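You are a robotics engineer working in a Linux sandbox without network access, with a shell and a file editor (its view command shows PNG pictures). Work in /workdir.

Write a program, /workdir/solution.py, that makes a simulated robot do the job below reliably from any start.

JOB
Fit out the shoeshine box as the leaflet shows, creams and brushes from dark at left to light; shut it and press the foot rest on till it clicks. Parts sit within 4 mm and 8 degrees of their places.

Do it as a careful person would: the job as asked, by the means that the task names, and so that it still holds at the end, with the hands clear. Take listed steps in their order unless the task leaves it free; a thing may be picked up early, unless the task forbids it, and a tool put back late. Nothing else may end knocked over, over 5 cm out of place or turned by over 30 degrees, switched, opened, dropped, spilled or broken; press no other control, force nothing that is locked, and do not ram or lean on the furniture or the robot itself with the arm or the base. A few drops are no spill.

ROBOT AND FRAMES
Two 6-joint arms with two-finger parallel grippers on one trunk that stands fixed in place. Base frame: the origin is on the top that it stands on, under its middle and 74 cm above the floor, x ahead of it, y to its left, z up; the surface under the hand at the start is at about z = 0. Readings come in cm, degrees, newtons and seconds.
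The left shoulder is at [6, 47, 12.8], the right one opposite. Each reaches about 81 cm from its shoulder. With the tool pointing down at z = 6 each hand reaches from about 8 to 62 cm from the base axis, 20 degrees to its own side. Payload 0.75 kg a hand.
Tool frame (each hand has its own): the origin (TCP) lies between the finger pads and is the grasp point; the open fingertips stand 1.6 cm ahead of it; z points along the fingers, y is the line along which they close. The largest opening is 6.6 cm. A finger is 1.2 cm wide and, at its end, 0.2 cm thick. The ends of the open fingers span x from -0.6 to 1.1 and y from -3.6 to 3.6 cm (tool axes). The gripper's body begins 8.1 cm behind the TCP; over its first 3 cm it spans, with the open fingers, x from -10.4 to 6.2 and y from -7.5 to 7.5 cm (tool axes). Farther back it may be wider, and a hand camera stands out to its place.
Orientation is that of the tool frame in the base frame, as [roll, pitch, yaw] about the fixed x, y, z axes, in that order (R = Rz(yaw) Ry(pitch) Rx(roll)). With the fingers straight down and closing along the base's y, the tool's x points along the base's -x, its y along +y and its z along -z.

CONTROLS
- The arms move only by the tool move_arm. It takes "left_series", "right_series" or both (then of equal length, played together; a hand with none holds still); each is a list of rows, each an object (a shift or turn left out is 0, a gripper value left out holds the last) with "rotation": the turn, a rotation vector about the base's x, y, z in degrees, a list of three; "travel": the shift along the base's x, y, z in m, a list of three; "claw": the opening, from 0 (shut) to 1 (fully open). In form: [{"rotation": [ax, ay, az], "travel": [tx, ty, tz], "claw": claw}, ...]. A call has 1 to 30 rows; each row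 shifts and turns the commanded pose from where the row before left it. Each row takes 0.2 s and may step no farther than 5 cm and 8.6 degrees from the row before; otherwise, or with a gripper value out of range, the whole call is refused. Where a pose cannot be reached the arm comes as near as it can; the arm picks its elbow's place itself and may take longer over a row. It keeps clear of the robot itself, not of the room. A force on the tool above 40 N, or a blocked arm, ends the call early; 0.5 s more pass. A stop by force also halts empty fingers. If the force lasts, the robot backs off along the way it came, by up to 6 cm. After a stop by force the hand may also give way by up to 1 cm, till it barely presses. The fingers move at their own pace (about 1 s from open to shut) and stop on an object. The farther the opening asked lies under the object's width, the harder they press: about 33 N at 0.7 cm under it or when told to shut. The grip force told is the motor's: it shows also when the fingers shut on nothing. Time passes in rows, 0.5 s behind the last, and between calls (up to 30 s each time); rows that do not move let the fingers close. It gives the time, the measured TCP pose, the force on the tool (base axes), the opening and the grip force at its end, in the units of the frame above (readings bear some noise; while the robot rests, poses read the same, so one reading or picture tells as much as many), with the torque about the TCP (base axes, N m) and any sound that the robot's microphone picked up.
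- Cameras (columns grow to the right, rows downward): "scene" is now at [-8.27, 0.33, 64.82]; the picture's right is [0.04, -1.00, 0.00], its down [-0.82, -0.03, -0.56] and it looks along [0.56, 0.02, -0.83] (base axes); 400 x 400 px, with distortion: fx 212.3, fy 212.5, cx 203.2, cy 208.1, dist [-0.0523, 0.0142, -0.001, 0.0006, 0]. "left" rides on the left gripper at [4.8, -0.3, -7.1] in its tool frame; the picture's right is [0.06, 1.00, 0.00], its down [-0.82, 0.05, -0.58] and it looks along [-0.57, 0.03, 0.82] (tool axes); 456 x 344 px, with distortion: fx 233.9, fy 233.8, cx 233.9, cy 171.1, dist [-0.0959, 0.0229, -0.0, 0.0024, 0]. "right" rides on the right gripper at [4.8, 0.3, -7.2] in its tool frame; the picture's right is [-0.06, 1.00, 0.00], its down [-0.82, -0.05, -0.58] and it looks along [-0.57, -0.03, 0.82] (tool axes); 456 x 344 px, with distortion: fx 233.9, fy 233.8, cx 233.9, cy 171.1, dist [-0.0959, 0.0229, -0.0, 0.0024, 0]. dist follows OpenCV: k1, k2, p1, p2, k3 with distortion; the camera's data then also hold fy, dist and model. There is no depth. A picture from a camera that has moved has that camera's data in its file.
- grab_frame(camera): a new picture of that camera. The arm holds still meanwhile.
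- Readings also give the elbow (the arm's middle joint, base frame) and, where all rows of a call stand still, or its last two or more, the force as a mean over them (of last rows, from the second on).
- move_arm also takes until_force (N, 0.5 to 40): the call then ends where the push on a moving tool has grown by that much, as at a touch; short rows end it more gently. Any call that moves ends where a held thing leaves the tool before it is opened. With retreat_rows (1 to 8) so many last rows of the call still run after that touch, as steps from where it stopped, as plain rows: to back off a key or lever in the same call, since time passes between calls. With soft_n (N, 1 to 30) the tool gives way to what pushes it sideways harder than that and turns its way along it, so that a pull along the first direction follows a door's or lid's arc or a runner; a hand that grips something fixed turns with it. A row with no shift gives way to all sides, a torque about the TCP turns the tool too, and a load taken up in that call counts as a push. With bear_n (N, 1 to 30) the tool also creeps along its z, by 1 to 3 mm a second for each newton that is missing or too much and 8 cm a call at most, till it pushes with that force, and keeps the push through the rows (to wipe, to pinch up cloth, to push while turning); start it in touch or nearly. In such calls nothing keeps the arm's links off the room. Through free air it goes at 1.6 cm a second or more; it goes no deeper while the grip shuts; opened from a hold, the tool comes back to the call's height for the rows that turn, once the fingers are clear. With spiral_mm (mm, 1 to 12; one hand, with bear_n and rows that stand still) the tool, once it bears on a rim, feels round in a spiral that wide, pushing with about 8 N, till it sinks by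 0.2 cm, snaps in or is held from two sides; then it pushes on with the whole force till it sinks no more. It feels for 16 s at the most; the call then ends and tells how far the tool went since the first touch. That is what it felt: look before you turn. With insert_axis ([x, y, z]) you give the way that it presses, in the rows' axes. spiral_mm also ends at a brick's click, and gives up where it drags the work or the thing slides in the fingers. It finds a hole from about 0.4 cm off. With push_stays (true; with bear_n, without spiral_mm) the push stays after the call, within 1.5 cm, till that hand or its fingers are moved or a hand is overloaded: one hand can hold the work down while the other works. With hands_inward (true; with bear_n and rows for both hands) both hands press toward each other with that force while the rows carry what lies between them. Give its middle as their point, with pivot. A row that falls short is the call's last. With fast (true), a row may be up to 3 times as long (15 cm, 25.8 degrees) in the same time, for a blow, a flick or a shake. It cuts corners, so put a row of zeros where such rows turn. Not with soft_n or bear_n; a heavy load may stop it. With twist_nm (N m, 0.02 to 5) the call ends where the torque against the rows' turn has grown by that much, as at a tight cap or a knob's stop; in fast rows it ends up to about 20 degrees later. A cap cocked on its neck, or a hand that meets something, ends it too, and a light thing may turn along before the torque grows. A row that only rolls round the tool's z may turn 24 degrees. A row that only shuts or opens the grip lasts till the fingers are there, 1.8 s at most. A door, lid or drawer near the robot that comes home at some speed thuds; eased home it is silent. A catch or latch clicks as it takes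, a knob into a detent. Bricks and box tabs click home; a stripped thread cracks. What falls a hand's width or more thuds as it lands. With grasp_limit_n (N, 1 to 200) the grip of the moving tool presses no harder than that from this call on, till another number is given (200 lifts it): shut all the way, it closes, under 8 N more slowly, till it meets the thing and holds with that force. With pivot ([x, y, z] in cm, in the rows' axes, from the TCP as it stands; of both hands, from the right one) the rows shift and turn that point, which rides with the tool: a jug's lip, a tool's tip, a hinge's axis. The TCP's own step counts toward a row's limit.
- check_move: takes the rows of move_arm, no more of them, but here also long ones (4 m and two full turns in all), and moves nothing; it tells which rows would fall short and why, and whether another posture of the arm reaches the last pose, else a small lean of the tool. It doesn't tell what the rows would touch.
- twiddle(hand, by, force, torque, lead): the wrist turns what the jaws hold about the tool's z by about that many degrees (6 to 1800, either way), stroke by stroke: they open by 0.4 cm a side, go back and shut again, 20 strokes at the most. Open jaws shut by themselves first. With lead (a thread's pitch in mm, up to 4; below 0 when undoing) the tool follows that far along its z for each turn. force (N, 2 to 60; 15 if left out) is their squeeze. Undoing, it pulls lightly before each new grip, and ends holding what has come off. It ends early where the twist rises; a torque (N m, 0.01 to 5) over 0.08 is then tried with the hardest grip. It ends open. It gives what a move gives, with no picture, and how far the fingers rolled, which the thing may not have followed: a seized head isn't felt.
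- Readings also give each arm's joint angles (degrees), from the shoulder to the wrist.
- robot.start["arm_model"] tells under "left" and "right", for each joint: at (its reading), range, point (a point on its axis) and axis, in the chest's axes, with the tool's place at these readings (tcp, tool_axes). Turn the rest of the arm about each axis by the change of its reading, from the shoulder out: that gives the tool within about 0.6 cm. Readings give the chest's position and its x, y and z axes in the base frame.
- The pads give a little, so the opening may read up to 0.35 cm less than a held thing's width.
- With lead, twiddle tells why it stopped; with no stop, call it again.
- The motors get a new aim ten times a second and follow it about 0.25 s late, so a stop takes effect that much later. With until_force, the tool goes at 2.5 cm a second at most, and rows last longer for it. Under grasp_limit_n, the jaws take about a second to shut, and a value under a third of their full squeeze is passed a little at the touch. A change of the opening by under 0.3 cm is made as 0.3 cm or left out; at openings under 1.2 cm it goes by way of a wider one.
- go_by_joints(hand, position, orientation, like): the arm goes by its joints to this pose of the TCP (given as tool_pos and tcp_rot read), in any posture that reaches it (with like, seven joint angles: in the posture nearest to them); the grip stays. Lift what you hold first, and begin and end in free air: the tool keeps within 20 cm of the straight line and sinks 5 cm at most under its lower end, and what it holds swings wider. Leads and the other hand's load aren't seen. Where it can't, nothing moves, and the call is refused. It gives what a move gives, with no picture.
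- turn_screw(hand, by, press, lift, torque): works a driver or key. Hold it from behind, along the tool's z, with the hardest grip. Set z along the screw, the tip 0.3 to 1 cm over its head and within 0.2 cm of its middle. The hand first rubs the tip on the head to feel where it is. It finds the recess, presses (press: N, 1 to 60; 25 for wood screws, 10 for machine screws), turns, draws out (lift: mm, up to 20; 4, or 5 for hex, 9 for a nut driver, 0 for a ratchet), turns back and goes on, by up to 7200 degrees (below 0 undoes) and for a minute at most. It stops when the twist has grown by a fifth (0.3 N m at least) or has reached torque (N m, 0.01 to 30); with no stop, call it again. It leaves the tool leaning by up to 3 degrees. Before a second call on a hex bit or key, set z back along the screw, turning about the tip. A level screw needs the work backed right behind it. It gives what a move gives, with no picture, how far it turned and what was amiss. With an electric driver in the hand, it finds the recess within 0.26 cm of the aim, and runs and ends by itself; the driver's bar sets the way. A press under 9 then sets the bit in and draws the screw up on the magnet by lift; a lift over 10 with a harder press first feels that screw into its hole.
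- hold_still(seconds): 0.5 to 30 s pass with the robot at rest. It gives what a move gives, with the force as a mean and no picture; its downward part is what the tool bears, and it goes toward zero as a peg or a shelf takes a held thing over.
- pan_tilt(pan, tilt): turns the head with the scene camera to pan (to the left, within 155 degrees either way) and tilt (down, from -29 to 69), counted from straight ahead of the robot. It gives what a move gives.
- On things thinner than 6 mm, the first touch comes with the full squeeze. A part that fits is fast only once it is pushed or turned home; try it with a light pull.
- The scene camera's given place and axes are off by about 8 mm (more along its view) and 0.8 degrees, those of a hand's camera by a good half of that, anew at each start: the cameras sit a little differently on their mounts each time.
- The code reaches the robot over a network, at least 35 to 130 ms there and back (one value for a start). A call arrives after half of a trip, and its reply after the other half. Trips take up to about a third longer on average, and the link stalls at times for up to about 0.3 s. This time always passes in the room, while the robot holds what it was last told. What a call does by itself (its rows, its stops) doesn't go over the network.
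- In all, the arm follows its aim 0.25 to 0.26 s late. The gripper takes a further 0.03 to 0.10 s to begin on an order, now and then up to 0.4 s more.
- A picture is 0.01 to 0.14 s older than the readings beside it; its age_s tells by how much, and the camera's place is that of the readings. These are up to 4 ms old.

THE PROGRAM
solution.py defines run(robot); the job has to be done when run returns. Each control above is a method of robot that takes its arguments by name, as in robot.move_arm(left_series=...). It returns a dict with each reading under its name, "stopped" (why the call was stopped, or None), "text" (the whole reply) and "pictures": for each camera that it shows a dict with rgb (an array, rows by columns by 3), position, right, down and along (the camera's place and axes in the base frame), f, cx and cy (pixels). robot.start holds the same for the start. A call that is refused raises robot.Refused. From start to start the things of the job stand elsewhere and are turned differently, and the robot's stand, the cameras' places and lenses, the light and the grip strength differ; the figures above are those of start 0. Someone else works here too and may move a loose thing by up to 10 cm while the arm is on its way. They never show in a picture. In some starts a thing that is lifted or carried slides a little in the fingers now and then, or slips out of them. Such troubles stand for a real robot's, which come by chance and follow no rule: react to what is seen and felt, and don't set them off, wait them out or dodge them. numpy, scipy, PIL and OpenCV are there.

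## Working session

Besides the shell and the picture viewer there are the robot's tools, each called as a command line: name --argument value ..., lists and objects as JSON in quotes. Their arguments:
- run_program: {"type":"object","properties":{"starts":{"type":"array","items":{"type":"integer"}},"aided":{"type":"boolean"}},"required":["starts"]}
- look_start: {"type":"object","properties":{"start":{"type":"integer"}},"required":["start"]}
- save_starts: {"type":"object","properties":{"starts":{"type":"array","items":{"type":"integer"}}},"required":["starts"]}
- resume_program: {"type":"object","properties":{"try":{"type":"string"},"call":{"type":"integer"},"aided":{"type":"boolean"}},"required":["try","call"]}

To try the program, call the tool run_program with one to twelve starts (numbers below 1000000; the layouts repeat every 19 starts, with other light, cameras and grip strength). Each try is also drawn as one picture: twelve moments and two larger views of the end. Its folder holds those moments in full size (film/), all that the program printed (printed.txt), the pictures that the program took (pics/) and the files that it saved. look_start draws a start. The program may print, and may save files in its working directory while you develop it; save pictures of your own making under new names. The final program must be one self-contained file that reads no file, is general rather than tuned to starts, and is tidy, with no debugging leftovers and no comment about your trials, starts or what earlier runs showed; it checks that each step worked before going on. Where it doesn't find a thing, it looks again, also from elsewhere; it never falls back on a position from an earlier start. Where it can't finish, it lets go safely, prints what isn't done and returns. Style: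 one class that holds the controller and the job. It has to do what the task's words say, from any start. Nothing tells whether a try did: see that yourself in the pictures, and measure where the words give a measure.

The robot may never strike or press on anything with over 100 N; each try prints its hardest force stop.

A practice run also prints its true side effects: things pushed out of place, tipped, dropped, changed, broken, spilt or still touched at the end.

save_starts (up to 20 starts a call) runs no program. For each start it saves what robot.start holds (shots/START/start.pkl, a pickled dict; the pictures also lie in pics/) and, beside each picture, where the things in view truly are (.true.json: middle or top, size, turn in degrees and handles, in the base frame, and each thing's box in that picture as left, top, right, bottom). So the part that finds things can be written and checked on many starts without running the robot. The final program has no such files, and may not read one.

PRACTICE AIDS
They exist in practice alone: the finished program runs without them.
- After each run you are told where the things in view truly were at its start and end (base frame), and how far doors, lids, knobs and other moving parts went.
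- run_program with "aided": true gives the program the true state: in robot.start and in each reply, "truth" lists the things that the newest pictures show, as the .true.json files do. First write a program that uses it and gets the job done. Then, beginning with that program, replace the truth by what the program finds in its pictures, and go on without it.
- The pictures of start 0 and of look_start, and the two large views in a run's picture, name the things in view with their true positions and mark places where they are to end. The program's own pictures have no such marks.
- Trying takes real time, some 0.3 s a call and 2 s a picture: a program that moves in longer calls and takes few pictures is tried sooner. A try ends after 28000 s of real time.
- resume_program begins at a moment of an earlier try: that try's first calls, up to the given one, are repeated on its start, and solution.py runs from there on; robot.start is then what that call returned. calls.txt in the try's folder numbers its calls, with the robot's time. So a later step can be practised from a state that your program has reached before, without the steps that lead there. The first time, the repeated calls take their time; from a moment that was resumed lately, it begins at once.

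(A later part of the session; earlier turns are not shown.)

```bash
cd /workdir && ls && cat build.sh && wc -l src/* 2>/dev/null
```

```text
__pycache__
build.sh
dev
pics
runs
shots
solution.py
src
start0
#!/bin/bash
# build.sh [dev 'CKPT=None;LAST=13;SKIP=()']
cd /workdir; cat src/[a-y]_*.py > solution.py
if [ "$1" = dev ]; then echo "CKPT=None;RECOVER=False;LAST=13;SKIP=();DROPS=();EXP=None;$2" >> solution.py; cat src/z_dev.py >> solution.py; fi
python3 -m py_compile solution.py && wc -l solution.py
   129 src/a_geo.py
   253 src/b_model.py
   221 src/c_vision.py
   265 src/d_find.py
   247 src/e_plan.py
   458 src/f_job.py
   197 src/g_move.py
   544 src/h_skill.py
   121 src/z_dev.py
  2435 total
```

```bash
cd /workdir && cat src/a_geo.py src/b_model.py src/e_plan.py
```

```text
"""Fit out the shoeshine box with two arms.

Lengths are in cm and angles in degrees; poses are 4 x 4 matrices. One Kalman
filter holds the poses of all things and the errors of the arms and cameras.
It is fed by fitting the edges of small solid models to the pictures. Grasps,
hand-overs and paths are searched against the same models.
"""
from collections import Counter
from functools import lru_cache
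from types import SimpleNamespace

import cv2
import numpy as np
from scipy.linalg import block_diag
from scipy.spatial import ConvexHull
from scipy.spatial.transform import Rotation

HANDS = ("left", "right")
X, Y, Z = np.eye(3)


# ---------------------------------------------------------------- geometry

def pose(rotation=np.eye(3), position=(0, 0, 0)):
    rotation, position = np.asarray(rotation, float), np.asarray(position, float)
    T = np.zeros(np.broadcast_shapes(rotation.shape[:-2], position.shape[:-1]) + (4, 4))
    T[..., :3, :3], T[..., :3, 3], T[..., 3, 3] = rotation, position, 1
    return T


def turn(axis, degrees):
    """Rotation matrices about the coordinate axis 0, 1 or 2."""
    angle = np.radians(degrees)
    R = np.zeros(np.shape(angle) + (3, 3))
    i, j = (axis + 1) % 3, (axis + 2) % 3
    R[..., axis, axis] = 1
    R[..., i, i] = R[..., j, j] = np.cos(angle)
    R[..., j, i], R[..., i, j] = np.sin(angle), -np.sin(angle)
    return R


def at(x=0.0, y=0.0, z=0.0, yaw=0.0):
    return pose(turn(2, yaw), (x, y, z))


def inv(T):
    R = np.swapaxes(T[..., :3, :3], -1, -2)
    return pose(R, -(R @ T[..., :3, 3:])[..., 0])


def apply(T, points):
    return points @ np.swapaxes(T[..., :3, :3], -1, -2) + T[..., None, :3, 3]


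def shifted(T, step):
    return pose(position=step) @ T


def motion(v):
    """The pose of a small motion: a shift and a rotation vector."""
    return pose(Rotation.from_rotvec(v[3:], degrees=True).as_matrix(), v[:3])


def twist(T):
    return np.r_[T[:3, 3], Rotation.from_matrix(T[:3, :3]).as_rotvec(degrees=True)]


def adjoint(T):
    """Carries small motions from the frame T to the frame that T is given in."""
    R, A = T[:3, :3], np.zeros((6, 6))
    A[:3, :3] = A[3:, 3:] = R
    A[:3, 3:] = np.radians(np.cross(T[:3, 3], R.T).T)
    return A


def spread(doubt, frame=at()):
    """The covariance of small motions whose parts are independent in the given frame."""
    root = adjoint(frame) * np.array(doubt)
    return root @ root.T


def unit(v):
    return v / np.maximum(norm(v), 1e-9)[..., None]


def norm(v):
    return np.linalg.norm(v, axis=-1)


def angle_between(a, b):
    return np.degrees(np.arccos(np.clip((unit(a) * unit(b)).sum(-1), -1, 1)))


# -------------------------------------------------------------- kinematics

CRANK = 11.23  # the elbow sits this far ahead of the upper arm's beam


def arm_geometry(model, chest):
    """The shoulder's place and the lengths of the links; the listed third joint does not move."""
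    points = np.array(model["point"])
    return SimpleNamespace(shoulder=points[1] + chest, upper=norm(points[3] - points[1]),
                           fore=norm(points[5] - points[3]), hand=norm(model["tcp"] - points[5]))


def links(arm, q):
    """Poses of the upper arm, the forearm and the tool for joint angles q."""
    R1 = turn(2, q[..., 0]) @ turn(1, q[..., 1])
    R2 = R1 @ turn(1, q[..., 2] - 90)
    R3 = R2 @ turn(0, q[..., 3]) @ turn(1, q[..., 4]) @ turn(0, q[..., 5]) @ turn(1, 90)
    elbow = arm.shoulder + arm.upper * R1 @ turn(1, CRANK)[:, 2]
    tip = elbow + arm.fore * R2[..., 0] + arm.hand * R3[..., 2]
    return pose(R1, arm.shoulder), pose(R2, elbow), pose(R3, tip)


def solve(arm, T):
    """Joint angles for tool poses, with the elbow up and the wrist bent down."""
    wrist = T[..., :3, 3] - arm.hand * T[..., :3, 2] - arm.shoulder
    azimuth = np.degrees(np.arctan2(wrist[..., 1], wrist[..., 0]))
    cosine = (norm(wrist) ** 2 - arm.upper ** 2 - arm.fore ** 2) / (2 * arm.upper * arm.fore)
    bend = np.arccos(np.clip(cosine, -1, 1))
    slope = (np.arctan2(norm(wrist[..., :2]), wrist[..., 2])
             - np.arctan2(arm.fore * np.sin(bend), arm.upper + arm.fore * np.cos(bend)))
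    shoulder, elbow = np.degrees(slope) - CRANK, np.degrees(bend) + CRANK
    forearm = turn(2, azimuth) @ turn(1, shoulder + elbow - 90)
    M = np.swapaxes(forearm, -1, -2) @ T[..., :3, :3] @ turn(1, -90)
    hand = (np.arctan2(M[..., 1, 0], -M[..., 2, 0]), np.arccos(np.clip(M[..., 0, 0], -1, 1)),
            np.arctan2(M[..., 0, 1], M[..., 0, 2]))
    return np.stack([azimuth, shoulder, elbow, *np.degrees(hand)], -1)


# ------------------------------------------------------------ solid models

(BLUE, TABLE, WOOD, PALE, BLACK, BROWN, WHITE, CREAM, GREY, RED, ORANGE, BRASS,
 CARD, HOLE, ROBOT) = range(15)
UNKNOWN = -1
BOARD_TOP = 0.9


def solid(corners, colour, form="hull", step=0.4):
    """A convex body: its planes, and samples of its edges with both face normals."""
    corners = np.array(corners, float)
    hull = ConvexHull(corners)
    planes, face = np.unique(np.round(hull.equations, 5) + 0.0, axis=0, return_inverse=True)
    normals, samples = planes[face.ravel(), :3], []
    for i, (triangle, neighbours) in enumerate(zip(hull.simplices, hull.neighbors)):
        for k, j in enumerate(neighbours):
            if j > i and normals[i] @ normals[j] < 0.9999:
                a, b = corners[np.delete(triangle, k)]
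                count = max(1, round(norm(b - a) / step))
                samples += [(a + (b - a) * (n + 0.5) / count, unit(b - a), normals[i], normals[j])
                            for n in range(count)]
    low, high = corners.min(0), corners.max(0)
    return SimpleNamespace(planes=planes, samples=np.array(samples), colour=colour, form=form,
                           triangles=corners[hull.simplices], normals=normals,
                           centre=(low + high) / 2, half=(high - low) / 2,
                           radius=norm(corners - (low + high) / 2).max())


def span(a):
    return (-a, a) if np.isscalar(a) else a


def spots(xs, ys, zs):
    return [(x, y, z) for x in xs for y in ys for z in zs]


def block(x, y, z, colour, step=0.4):
    return solid(spots(span(x), span(y), span(z)), colour, "block", step)


def drum(radius, z, colour, x=0.0, y=0.0, bevels=(0.0, 0.0)):
    low, high = bevels
    rings = [(radius - low, z[0]), (radius, z[0] + low), (radius, z[1] - high), (radius - high, z[1])]
    corners = [(x + r * np.cos(a), y + r * np.sin(a), h)
               for a in np.radians(range(0, 360, 15)) for r, h in rings]
    return solid(corners, colour, "drum")


def shape(solids, painted=()):
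    """A rigid body of several solids; painted ones are seen but have no bulk."""
    low = np.min([s.centre - s.half for s in solids], 0)
    high = np.max([s.centre + s.half for s in solids], 0)
    seen = [*solids, *painted]
    return SimpleNamespace(solids=solids, seen=seen, samples=np.vstack([s.samples for s in seen]),
                           corners=np.unique(np.vstack([s.triangles for s in solids]).reshape(-1, 3), axis=0),
                           centre=(low + high) / 2, half=(high - low) / 2)


def ribs(x, y, z, along):
    """The two ribs of a groove for a divider that runs along x or y."""
    sides = (np.array([-0.85, -0.35]), np.array([0.35, 0.85]))
    if along == "x":
        return [block(x, y + side, z, PALE) for side in sides]
    return [block(x + side, y, z, PALE) for side in sides]


def box_shape():
    z, rib = (0.8, 7.4), (0.8, 4.8)
    return shape(
        [block(8.4, 12.9, (0, 0.8), WOOD), block((-8.4, -7.5), 12.9, z, WOOD),
         block((7.5, 8.4), 12.9, z, WOOD), block(7.5, (-12.9, -12), z, WOOD),
         block(7.5, (12, 12.9), z, WOOD), block(2.8, (-15.9, -12.9), (0, 4), WOOD),
         block(5.5, (12.9, 16.5), (0, 3), WOOD),
         *ribs(0, (-12, -11.3), rib, "y"), *ribs(0, (11.3, 12), rib, "y"),
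         *ribs((6.8, 7.5), 0, rib, "x"), *ribs((-7.5, -6.8), 4, rib, "x"),
         *ribs((-7.5, -6.8), -4, rib, "x")],
        [block(1.6, (-15.15, -14.55), (3.9, 4.01), HOLE),
         *(drum(0.65, (2.9, 3.01), HOLE, x, 14.9) for x in (-3.2, 3.2))])


def jar_shape(colour):
    return shape([drum(2.29, (0, 0.9), colour, bevels=(0.12, 0)), drum(2.32, (0.9, 3.0), PALE),
                  drum(2.29, (3.0, 3.7), colour), drum(2.35, (3.7, 5.2), colour, bevels=(0, 0.1))])


def brush_shape(colour, bristles):
    bulges = 0.45 * unit(np.array(spots(*[(-1, 0, 1)] * 3)))
    back = (np.array(spots((-1.55, 1.55), (-4.55, 4.55), (2.22, 2.95)))[:, None] + bulges).reshape(-1, 3)
    return shape([solid(back, colour, "block"), block(1.63, 4.7, (0, 1.77), bristles)])


def foot_shape():
    outline = ((1.2, -5.65), (1.76, -5.1), (2.55, 2.4), (1.94, 4.56), (0.63, 5.65))
    plate = [(s * x, y, z) for s in (-1, 1) for x, y in outline for z in (1.6, 2.1)]
    return shape([block(2, (-3.6, 3.35), (0, 1.6), GREY), solid(plate, GREY),
                  block(1.9, (-2.25, -1.75), (2.1, 2.7), GREY)])


def horn_shape():
    outline = ((1.5, 0), (1.5, 2.9), (0.89, 9.9), (0.38, 10.5))
    return shape([solid([(s * x, y, z) for s in (-1, 1) for y in (-0.2, 0.2)
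                         for x, z in outline], RED)])


def leaflet_shape():
    sheet = apply(pose(turn(1, -28), (8.7, 0, 0.2)),
                  np.array([(x, y, z) for x in span(0.2) for y in span(21) for z in (0, 29.7)]))
    struts = [[(x, y + d, z) for x, z in ((8.5, 0.3), (-7.5, 0.3), (-1.8, 19.5)) for d in (-0.15, 0.15)]
              for y in (-12.5, 12.5)]
    return shape([solid(sheet, CARD, "slab", step=1), block(9.65, 21, (0, 0.3), CARD, step=1),
                  *(solid(strut, CARD, step=1) for strut in struts)])


def divider_stand(at_y):
    return shape([block(x, (y - 0.5, y + 0.5), (0, 1.1), PALE)
                  for x in ((-1.02, -0.35), (0.35, 1.02)) for y in (-at_y, at_y)])


SHAPES = {
    "table": shape([block((-12, 69), 72, (-3, 0), TABLE, step=50)]),
    "board": shape([block(16.5, 43, (0, BOARD_TOP), BLUE, step=1)]),
    "leaflet": leaflet_shape(),
    "box": box_shape(),
    "lid": shape([block(8.4, 12.9, (0.55, 1.25), WOOD), block(7.4, 11.9, (0, 0.55), WOOD),
                  block(2, 3.45, (1.25, 4.45), WOOD),
                  *(drum(0.37, (4.45, 5.5), BRASS, 0, y, (0, 0.1)) for y in (-2, 2))]),
    "long divider": shape([block(0.3, 11.9, (0, 4), PALE), *ribs((0.3, 1), 0, (0, 3.9), "x"),
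                           *ribs((-1, -0.3), 4, (0, 3.9), "x"),
                           *ribs((-1, -0.3), -4, (0, 3.9), "x")]),
    "short divider": shape([block(0.3, 3.5, (0, 4), PALE)]),
    "black cream": jar_shape(BLACK),
    "brown cream": jar_shape(BROWN),
    "white cream": jar_shape(WHITE),
    "black brush": brush_shape(BLACK, BLACK),
    "cream brush": brush_shape(CREAM, PALE),
    "foot rest": foot_shape(),
    "dauber": shape([drum(0.6, (0, 6.2), ORANGE), drum(1.24, (6.23, 7.52), ORANGE),
                     drum(1.19, (7.52, 9.1), GREY, bevels=(0, 0.22))]),
    "shoe horn": horn_shape(),
}
STANDS = {
    "long divider": divider_stand(9.5),
    "short divider": divider_stand(2.5),
    "dauber": shape([drum(1.3, (0, 2), PALE)]),
    "shoe horn": shape([block(2.3, 1, (0, 2.1), PALE)]),
}
# Room that is left alone: over the board while things on it are unknown, and the table beside it.
OVER_BOARD = shape([block(16.5, 43, (0, 11.5), UNKNOWN, step=50)])
BESIDE_BOARD = shape([block(25, y, (0, 7), UNKNOWN, step=50) for y in ((-80, -49), (49, 80))])

# Sections of a finger: z, the range in x, and the range in y from its tip's pad outward.
FINGER = np.array([(1.6, -0.11, 0.89, 0.0, 0.15), (-4.4, -2.3, 2.1, 0.62, 2.75),
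                   (-8.1, -2.3, 2.1, 0.3, 2.2)])
PINCH = np.array([0.35, 0, 1.1])  # the middle of the fingers' hold, in the tool frame
TIP = np.array([0.39, 0, 1.6])
WIDEST = 6.61
PALM = (((-2, 2), (-7.5, 7.5), (-10.3, -8.1)), ((-10.4, -2), (-2.4, 2.4), (-13, -8.3)),
        ((2, 6.2), (-1.6, 1.6), (-11, -8.3)), ((-3, 3), (-3, 3), (-22, -10.3)))
UPPER_ARM = (((-2.3, 2.3), (-3, 3), (5, 32.3)), ((1, 8.2), (-5, 5), (27.7, 32.3)))
FOREARM = (((0, 30), (-2.7, 2.7), (-2.5, 2.5)), ((-1.5, 7), (-5.2, 5.2), (-1.6, 1.6)))


@lru_cache(maxsize=256)
def fingers_shape(width, grown=0.0, sections=3):
    """The fingers at an opening, in the tool frame."""
    sections = FINGER[:sections] + grown * np.array([1, -1, 1, -1, 1])
    fingers = [solid([(x, side * (width / 2 + y), z) for z, *s in sections for x in s[:2] for y in s[2:]],
                     ROBOT, step=0.25) for side in (-1, 1)]
    knuckles = [block((0, 2.75), side * (width / 2 + np.array([1, 4.5])), (-7, -4.05), ROBOT) for side in (-1, 1)]
    return shape(fingers, knuckles if grown else ())


@lru_cache(maxsize=16)
def link_shape(blocks, grown=0.0):
    return shape([block(*(np.add(side, (-grown, grown)) for side in sides), ROBOT, step=50)
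                  for sides in blocks])


def filling(blocks):
    """Balls (x, y, z, radius) that fill some blocks, with small ones along their edges."""
    balls = []
    for sides in blocks:
        low, high = np.array(sides, float).T
        radius = (high - low).min() / 2
        axes = [np.linspace(a + radius, b - radius, max(2, int((b - a) / radius / 1.3 + 0.3)))
                if b - a > 2.6 * radius else [(a + b) / 2] for a, b in zip(low, high)]
        balls += [(*centre, 1.1 * radius) for centre in spots(*axes)]
        core = block(*np.add(sides, (0.6, -0.6)), ROBOT, step=3)
        balls += [(*centre, 0.8) for centre in core.samples[:, 0]]
    return np.array(balls)


def finger_filling():
    """Balls along the finger on the +y side, its pad at y = 0."""
    balls = []
    for z in (1.5, 1.1, 0.6, 0.1, -0.5, -1.1, -1.8, -2.6, -3.5, -4.4, -5.6, -7):
        x0, x1, y0, y1 = (np.interp(-z, -FINGER[:, 0], column) for column in FINGER[:, 1:].T)
        radius = (y1 - y0) / 2
        balls += [(x, y0 + radius, z, radius) for x in np.linspace(x0 + radius, x1 - radius, 3)]
        balls += [(x, y1 - 0.08, z, 0.08) for x in (x0 + 0.08, x1 - 0.08)]
    return np.array(balls)


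FINGER_BALLS, PALM_BALLS = finger_filling(), filling(PALM)
UPPER_BALLS, FORE_BALLS = filling(UPPER_ARM), filling(FOREARM)


def finger_balls(width):
    """The balls of both fingers, one set for each opening given."""
    finger = FINGER_BALLS + np.asarray(width)[..., None, None] * (0, 0.5, 0, 0)
    return np.concatenate([finger, finger * (1, -1, 1, 1)], -2)


def outline(body, count=120):
    """Some points on a body's edges, as balls of no size."""
    points = body.samples[::max(1, len(body.samples) // count), 0]
    return np.c_[points, np.zeros(len(points))]


def distance(body, points):
    """Signed distance of points from a solid; for a hull, a lower bound of it."""
    if body.form in ("hull", "slab"):
        d = points @ body.planes[:, :3].T + body.planes[:, 3]
    else:
        d = np.abs(points - body.centre) - body.half
    if body.form == "hull":
        return d.max(-1)
    if body.form == "drum":
        d = np.c_[norm(points[:, :2] - body.centre[:2]) - body.half[0], d[:, 2]]
    return norm(np.maximum(d, 0)) + np.minimum(d.max(-1), 0)


def clearance(obstacles, poses, balls, limit):
    """For each pose, the room (up to limit) between its balls and a list of (shape, pose)."""
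    centres = apply(poses, balls[..., :3])
    points = centres.reshape(-1, 3)
    radii = np.broadcast_to(balls[..., 3], centres.shape[:-1]).ravel()
    room = np.full(len(points), float(limit))
    columns, reach = np.ascontiguousarray(points.T), radii + limit
    for body, T in obstacles:
        centre, half = apply(T, body.centre)[0], np.abs(T[:3, :3]) @ body.half
        near = np.nonzero(np.abs(columns[2] - centre[2]) < half[2] + reach)[0]
        for k in (1, 0):
            near = near[np.abs(columns[k, near] - centre[k]) < half[k] + reach[near]]
        local, size, far = (points[near] - T[:3, 3]) @ T[:3, :3], radii[near], reach[near]
        for part in body.solids if len(near) else ():
            k = part.half.argmin()
            close = np.nonzero(np.abs(local[:, k] - part.centre[k]) < part.half[k] + far)[0]
            gap = distance(part, local[close]) - size[close]
            room[near[close]] = np.minimum(room[near[close]], gap)
    return room.reshape(centres.shape[:-1]).min(-1)


# ---------------------------------------------------------------- planning

def handling(turns, pinches, gate=0.0, entries=((0, 0),), drops=(0.1,), tilts=(0,)):
    """How a kind of part is handled.

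    turns: in how many ways, about its z, it may be put in; only round parts have a choice.
    pinches: the places where it can be held.
    gate: the height over its seat at which it enters a groove or hole.
    entries: ways to pass the box's rim with room to spare, as a shift away from the wall and a turn.
    drops, tilts: the heights and the tilts about y at which it may be let go; it lands toward its tilt."""
    releases = [(pose(turn(1, tilt), (-0.02 * tilt, 0, drop + 2 * np.radians(abs(tilt)))),
                 drop * (0.3 if gate else 1) + 0.04 * abs(tilt))
                for drop in drops for tilt in tilts]
    return SimpleNamespace(turns=pose(turn(2, np.arange(turns) * 360 / turns)), pinches=pinches,
                           gate=gate, entries=entries, releases=releases)


def pinch(axis, width, ys, zs, cost=0.0, xs=(0,), depth=0.0):
    """Points where the fingers close along a part's axis, their tips reaching this much deeper than usual."""
    return SimpleNamespace(axis=axis, width=width, points=spots(xs, ys, zs), cost=cost, depth=depth)


FALLEN = 3.0  # the cost of a pinch that is meant for a part that has fallen over
JAR = handling(24, [pinch(0, 4.7, [0], [4.3], 0.1), pinch(0, 4.64, [0], [2.4]), pinch(0, 4.64, [0], [0.9], FALLEN)],
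               drops=(0.1, 0.5))
BRUSH = handling(1, [pinch(0, 4, (-3.6, -2.4, -1.2, 0, 1.2, 2.4, 3.6), [2.7]),
                     pinch(2, 3.4, (-3, 0, 3), [1.7], FALLEN)],
                 drops=(0.1, 0.5, 0.9), tilts=(0, -3, 3, -6, 6, -9, 9))
HANDLING = {
    "long divider": handling(1, [pinch(0, 0.6, (-10.5, -9, -7.5, -6.5, 6.5, 7.5, 9, 10.5), (2, 2.8)),
                                 pinch(2, 4, (-10, -6.5, -2, 2, 6.5, 10), [2], FALLEN)],
                             gate=4.1, entries=((0, -15), (0, 15)), drops=(0.1, 1.5)),
    "short divider": handling(1, [pinch(0, 0.6, (-2.6, -1.3, 0, 1.3, 2.6), (2, 2.8)),
                                  pinch(2, 4, (-2, 0, 2), [2], FALLEN, (-0.55, 0.55))],
                              gate=4.1, entries=((0.7, 0),), drops=(0.1, 1.5)),
    "black cream": JAR, "brown cream": JAR, "white cream": JAR,
    "black brush": BRUSH, "cream brush": BRUSH,
    "lid": handling(1, [pinch(0, 4, (-1, 0, 1), [2.8])], gate=0.55, drops=(0,)),
    "foot rest": handling(1, [pinch(0, 4, (-2.6, -1.8), [1.1]), pinch(0, 5.1, [2.3], [1.85], 1.2, depth=1),
                              pinch(0, 5.1, [2.3], [1.85], 1.4, depth=0.4), pinch(2, 2.1, (0, 2), [1.05], FALLEN)],
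                          gate=1.05, drops=(0.3,)),
    "dauber": handling(24, [pinch(0, 2.5, [0], [6.9]), pinch(0, 1.2, [0], [4], 0.5)], gate=2.2, drops=(0, 0.7)),
    "shoe horn": handling(1, [pinch(1, 0.4, [0], (3.5, 5, 6.5, 8, 9.2)), pinch(0, 3, (-0.65, 0.65), [2], FALLEN)],
                          gate=3.2, drops=(0, 1.2)),
}
# The leaflet's steps: the part, what it sits on, and its place there.
STEPS = (
    ("long divider", "box", at(0, 0, 0.8)),
    ("short divider", "box", at(-3.9, -4, 0.8, 90)),
    ("short divider", "box", at(-3.9, 4, 0.8, 90)),
    ("short divider", "box", at(3.9, 0, 0.8, 90)),
    ("black cream", "box", at(-3.9, -8, 0.8)),
    ("brown cream", "box", at(-3.9, 0, 0.8)),
    ("white cream", "box", at(-3.9, 8, 0.8)),
    ("black brush", "box", at(3.9, -6.1, 0.8)),
    ("cream brush", "box", at(3.9, 6.1, 0.8)),
    ("lid", "box", at(0, 0, 6.85)),
    ("foot rest", "lid", at(0, 0, 4.45)),
    ("dauber", "box", at(-3.2, 14.9, 0.8)),
    ("dauber", "box", at(3.2, 14.9, 0.8)),
    ("shoe horn", "box", at(0, -14.85, 0.8)),
)
LID_STEP = [kind for kind, _, _ in STEPS].index("lid")
LARGE = ("board", "leaflet", "box", "lid")
WANTED = Counter(["board", "leaflet", "box"] + [kind for kind, _, _ in STEPS])

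LOWEST = np.array([-170, -60, 27, -168, 12, -168])
HIGHEST = np.array([170, 67, 150, 168, 108, 168])
EASY = np.array([10, 6, 14, 15, 15, 15])  # a joint this far inside its range costs nothing
LEVERS = np.array([1, 1, 0.8, 0.35, 0.35, 0.25])  # cm that the hand moves for a degree
ARM_ROOM, PALM_ROOM = (1.0, 3.0), (0.7, 2.2)  # the least room, and ample room
STANDOFF = 6.0
HANDOVER_COST = 2.5
# How the hand may differ from a true grasp, and at what cost.
SKEWS = ([(at(yaw=angle), 0.2 * abs(angle)) for angle in (0, -5, 5, -10, 10, -15, 15)]
         + [(pose(turn(axis, angle), 0.4 * Z), 4.0) for axis in (0, 1) for angle in (-8, 8)])


def strain(room, least, ample):
    """Nothing with ample room, 1 with the least that is allowed, infinite below that."""
    return np.where(room < least, np.inf, (np.maximum(ample - room, 0) / (ample - least)) ** 2)


def posture_cost(q):
    return strain(np.minimum(q - LOWEST, HIGHEST - q), 0, EASY).sum(-1)


def in_range(q, start):
    """Whether joint angles keep to their ranges, or at least get no worse than at the start."""
    return ((q > np.minimum(LOWEST - 5, start - 1)) & (q < np.maximum(HIGHEST + 3, start + 1))).all(-1)


def arm_clearance(obstacles, upper, fore):
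    return np.minimum(clearance(obstacles, upper, UPPER_BALLS, ARM_ROOM[1]),
                      clearance(obstacles, fore, FORE_BALLS, ARM_ROOM[1]))


def reach_cost(arm, stations, width, obstacles, finger_room):
    """The cost of the worst of some tool poses, for many such sets (the first index is the station's)."""
    q = solve(arm, np.array(stations))
    leaps = np.abs(np.diff(q, axis=0)).max((0, 2), initial=0) > 45
    costs = posture_cost(q) + np.where(leaps, np.inf, 0)
    width = np.broadcast_to(width, q.shape[1])
    for angles, cost in zip(q, costs):
        left = np.isfinite(costs).all(0)
        cost[left] += strain(arm_clearance(obstacles, *links(arm, angles[left])[:2]), *ARM_ROOM)
        for room in (PALM_ROOM, finger_room):
            left = np.isfinite(costs).all(0)
            balls = PALM_BALLS if room is PALM_ROOM else finger_balls(width[left])
            cost[left] += strain(clearance(obstacles, links(arm, angles[left])[2], balls, room[1]), *room)
    return costs.max(0)


@lru_cache(maxsize=None)
def grasps(kind):
    """Tool poses in the part's frame that hold it, with their widths and costs."""
    poses, widths, costs, body = [], [], [], SHAPES[kind]
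    for hold in HANDLING[kind].pinches:
        facing = np.roll(np.eye(3), hold.axis - 1, 0) @ turn(1, np.arange(0, 360, 10))
        for point in hold.points:
            for flip in (0, 180):
                poses += list(pose(facing @ turn(2, flip), point) @ at(*(hold.depth * Z - PINCH)))
                widths += [hold.width] * len(facing)
                costs += [hold.cost + 0.08 * norm(point - body.centre)] * len(facing)
    poses, widths, costs, itself = np.array(poses), np.array(widths), np.array(costs), [(body, at())]
    keep = ((clearance(itself, poses, finger_balls(widths + 0.7), 1) > 0.25)
            & (clearance(itself, poses, PALM_BALLS, 2) > 1))
    return SimpleNamespace(poses=poses[keep], widths=widths[keep], costs=costs[keep])


@lru_cache(maxsize=None)
def all_grasps(kind):
    """The same for each of the turns in which the part may be put in."""
    table, turns = grasps(kind), HANDLING[kind].turns
    return SimpleNamespace(poses=(turns[:, None] @ table.poses).reshape(-1, 4, 4),
                           widths=np.tile(table.widths, len(turns)), costs=np.tile(table.costs, len(turns)))


def varied(poses, costs, count, gap=2.5):
    """The indices of some cheap tool poses that differ from each other."""
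    return spaced(apply(poses, np.array([PINCH, PINCH, PINCH, (2, 0, -6)])).reshape(-1, 12), costs, count, gap)


def backed(T, length):
    return T @ at(z=-length)


def picking_cost(arm, tools, widths, obstacles, rise):
    """For each tool pose, the least cost of picking there, and the pose, a little askew if need be."""
    best, where = np.full(len(tools), np.inf), tools.copy()
    pinches = apply(tools, PINCH[None])[:, 0]
    for skew, extra in SKEWS:
        k = np.nonzero(best > extra)[0]
        T = shifted(skew @ shifted(tools[k], -pinches[k]), pinches[k])
        stations = [T, backed(T, STANDOFF / 2), backed(T, STANDOFF), shifted(T, rise * Z)]
        cost = extra + reach_cost(arm, stations, widths[k] + 0.6, obstacles, (0.15, 0.9))
        better = cost < best[k]
        best[k[better]], where[k[better]] = cost[better], T[better]
    return best, where


def placing_cost(arm, kind, seat, rise, grips, widths, obstacles):
    """For each grip, the least cost of putting the part on its seat, and the pose to let go in."""
    turns = HANDLING[kind].turns
    best, where = np.full(len(grips), np.inf), np.zeros((len(grips), 4, 4))
    for release, extra in HANDLING[kind].releases:
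        tools = ((release @ turns)[:, None] @ grips).reshape(-1, 4, 4)
        stations = [seat @ shifted(tools, height * Z) for height in np.array([0, 0.4, 1]) * (rise - release[2, 3])]
        cost = extra + reach_cost(arm, stations, np.tile(widths + 0.4, len(turns)), obstacles, (0.05, 0.6))
        cost = cost.reshape(len(turns), -1)
        better = cost.min(0) < best
        best[better], where[better] = cost.min(0)[better], (release @ turns)[cost.argmin(0)][better]
    return best, where


def sharing_cost(grip, width, others, widths):
    """The cost of a second hand taking hold beside a first that then draws back."""
    first = [(body, backed(grip, back)) for back in (0, STANDOFF)
             for body in (fingers_shape(round(width + 1, 1)), link_shape(PALM))]
    cost = np.zeros(len(others))
    for back in (0, STANDOFF):
        left = np.isfinite(cost)
        cost[left] += strain(clearance(first, backed(others[left], back), PALM_BALLS, 3.5), 1.5, 3.5)
        left = np.isfinite(cost)
        fingers = finger_balls(widths[left] + 1.2)
        cost[left] += strain(clearance(first, backed(others[left], back), fingers, 1.5), 0.5, 1.5)
    return cost


@lru_cache(maxsize=None)
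def sharing_row(kind, k):
    """For each grasp of a kind, the cost of sharing the part with grasp k."""
    table, every = grasps(kind), all_grasps(kind)
    costs = sharing_cost(table.poses[k], table.widths[k], every.poses, every.widths)
    return costs.reshape(-1, len(table.poses)).min(0)


def relay_cost(kind, onward):
    """For each grasp, the cost of handing over to another hand whose grasps cost this much."""
    table = grasps(kind)
    rows = [onward[k] + sharing_row(kind, k) for k in varied(table.poses, onward, 12, 4)]
    return HANDOVER_COST + table.costs + np.min(rows + [np.full(len(onward), np.inf)], 0)


@lru_cache(maxsize=1)
def attitudes():
    return Rotation.random(1500, random_state=0).as_matrix()


def meeting(body, giver, grip, taker, other, places, obstacles):
    """The least cost of a hand-over at one of some places, and the part's pose there."""
    parts = pose(attitudes()[:, None], places).reshape(-1, 4, 4) @ at(*-(grip[:3, 3] + other[:3, 3]) / 2)
    sides = [(arm, np.array([parts @ G, backed(parts @ G, STANDOFF)])) for arm, G in ((giver, grip), (taker, other))]
    ease = 0.02 * parts[:, 2, 3] + 0.002 * angle_between(parts[:, :3, 2], Z)
    few = np.argsort(ease + sum(posture_cost(solve(arm, tools)).sum(0) for arm, tools in sides))[:150]
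    cost = ease[few] + sum(reach_cost(arm, tools[:, few], WIDEST, obstacles, (3, 5)) for arm, tools in sides)
    cost += strain(clearance(obstacles, parts[few], outline(body), 4), 2, 4)
    return cost.min(), parts[few[cost.argmin()]]


def viewpoints(mount, target, distances, tilts):
    """Tool poses from which the hand's camera has a point in the free part of its picture."""
    toward = turn(2, np.arange(0, 360, 20))[:, None] @ turn(1, 180 - np.array(tilts))
    eyes = pose(toward, target).reshape(-1, 1, 4, 4) @ pose(position=-np.outer(distances, Z))
    return eyes.reshape(-1, 1, 4, 4) @ pose(turn(2, np.arange(0, 360, 20)) @ turn(0, -15)) @ inv(mount)


def resample(points, lengths, shares):
    along = np.r_[0, np.cumsum(lengths + 1e-9)]
    return np.stack([np.interp(shares * along[-1], along, column) for column in points.T], -1)


def best_route(arm, routes, load, obstacles):
    """Of some routes through joint space with the same ends, the roomiest short one."""
    lengths = norm(np.diff(routes, axis=1) * LEVERS)
    count = int(lengths.sum(1).max() / 2.5) + 8
    q = np.array([resample(route, steps, np.linspace(0, 1, count)) for route, steps in zip(routes, lengths)])
    upper, fore, tool = links(arm, q)
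    cost = 0.02 * lengths.sum(1) + np.where(in_range(q, q[0, 0]).all(1), 0, np.inf)
    for room, least, ample in ((arm_clearance(obstacles, upper, fore), 1.2, ARM_ROOM[1]),
                               (clearance(obstacles, tool, PALM_BALLS, 4), 1.5, 4),
                               (clearance(obstacles, tool, load, 4), 1.5, 4)):
        least = min(least, room[0, [0, -1]].min() - 0.2)
        cost += strain(room, least, ample).mean(1) * lengths.sum(1) * 0.5
    return routes[cost.argmin()] if np.isfinite(cost.min()) else None
```

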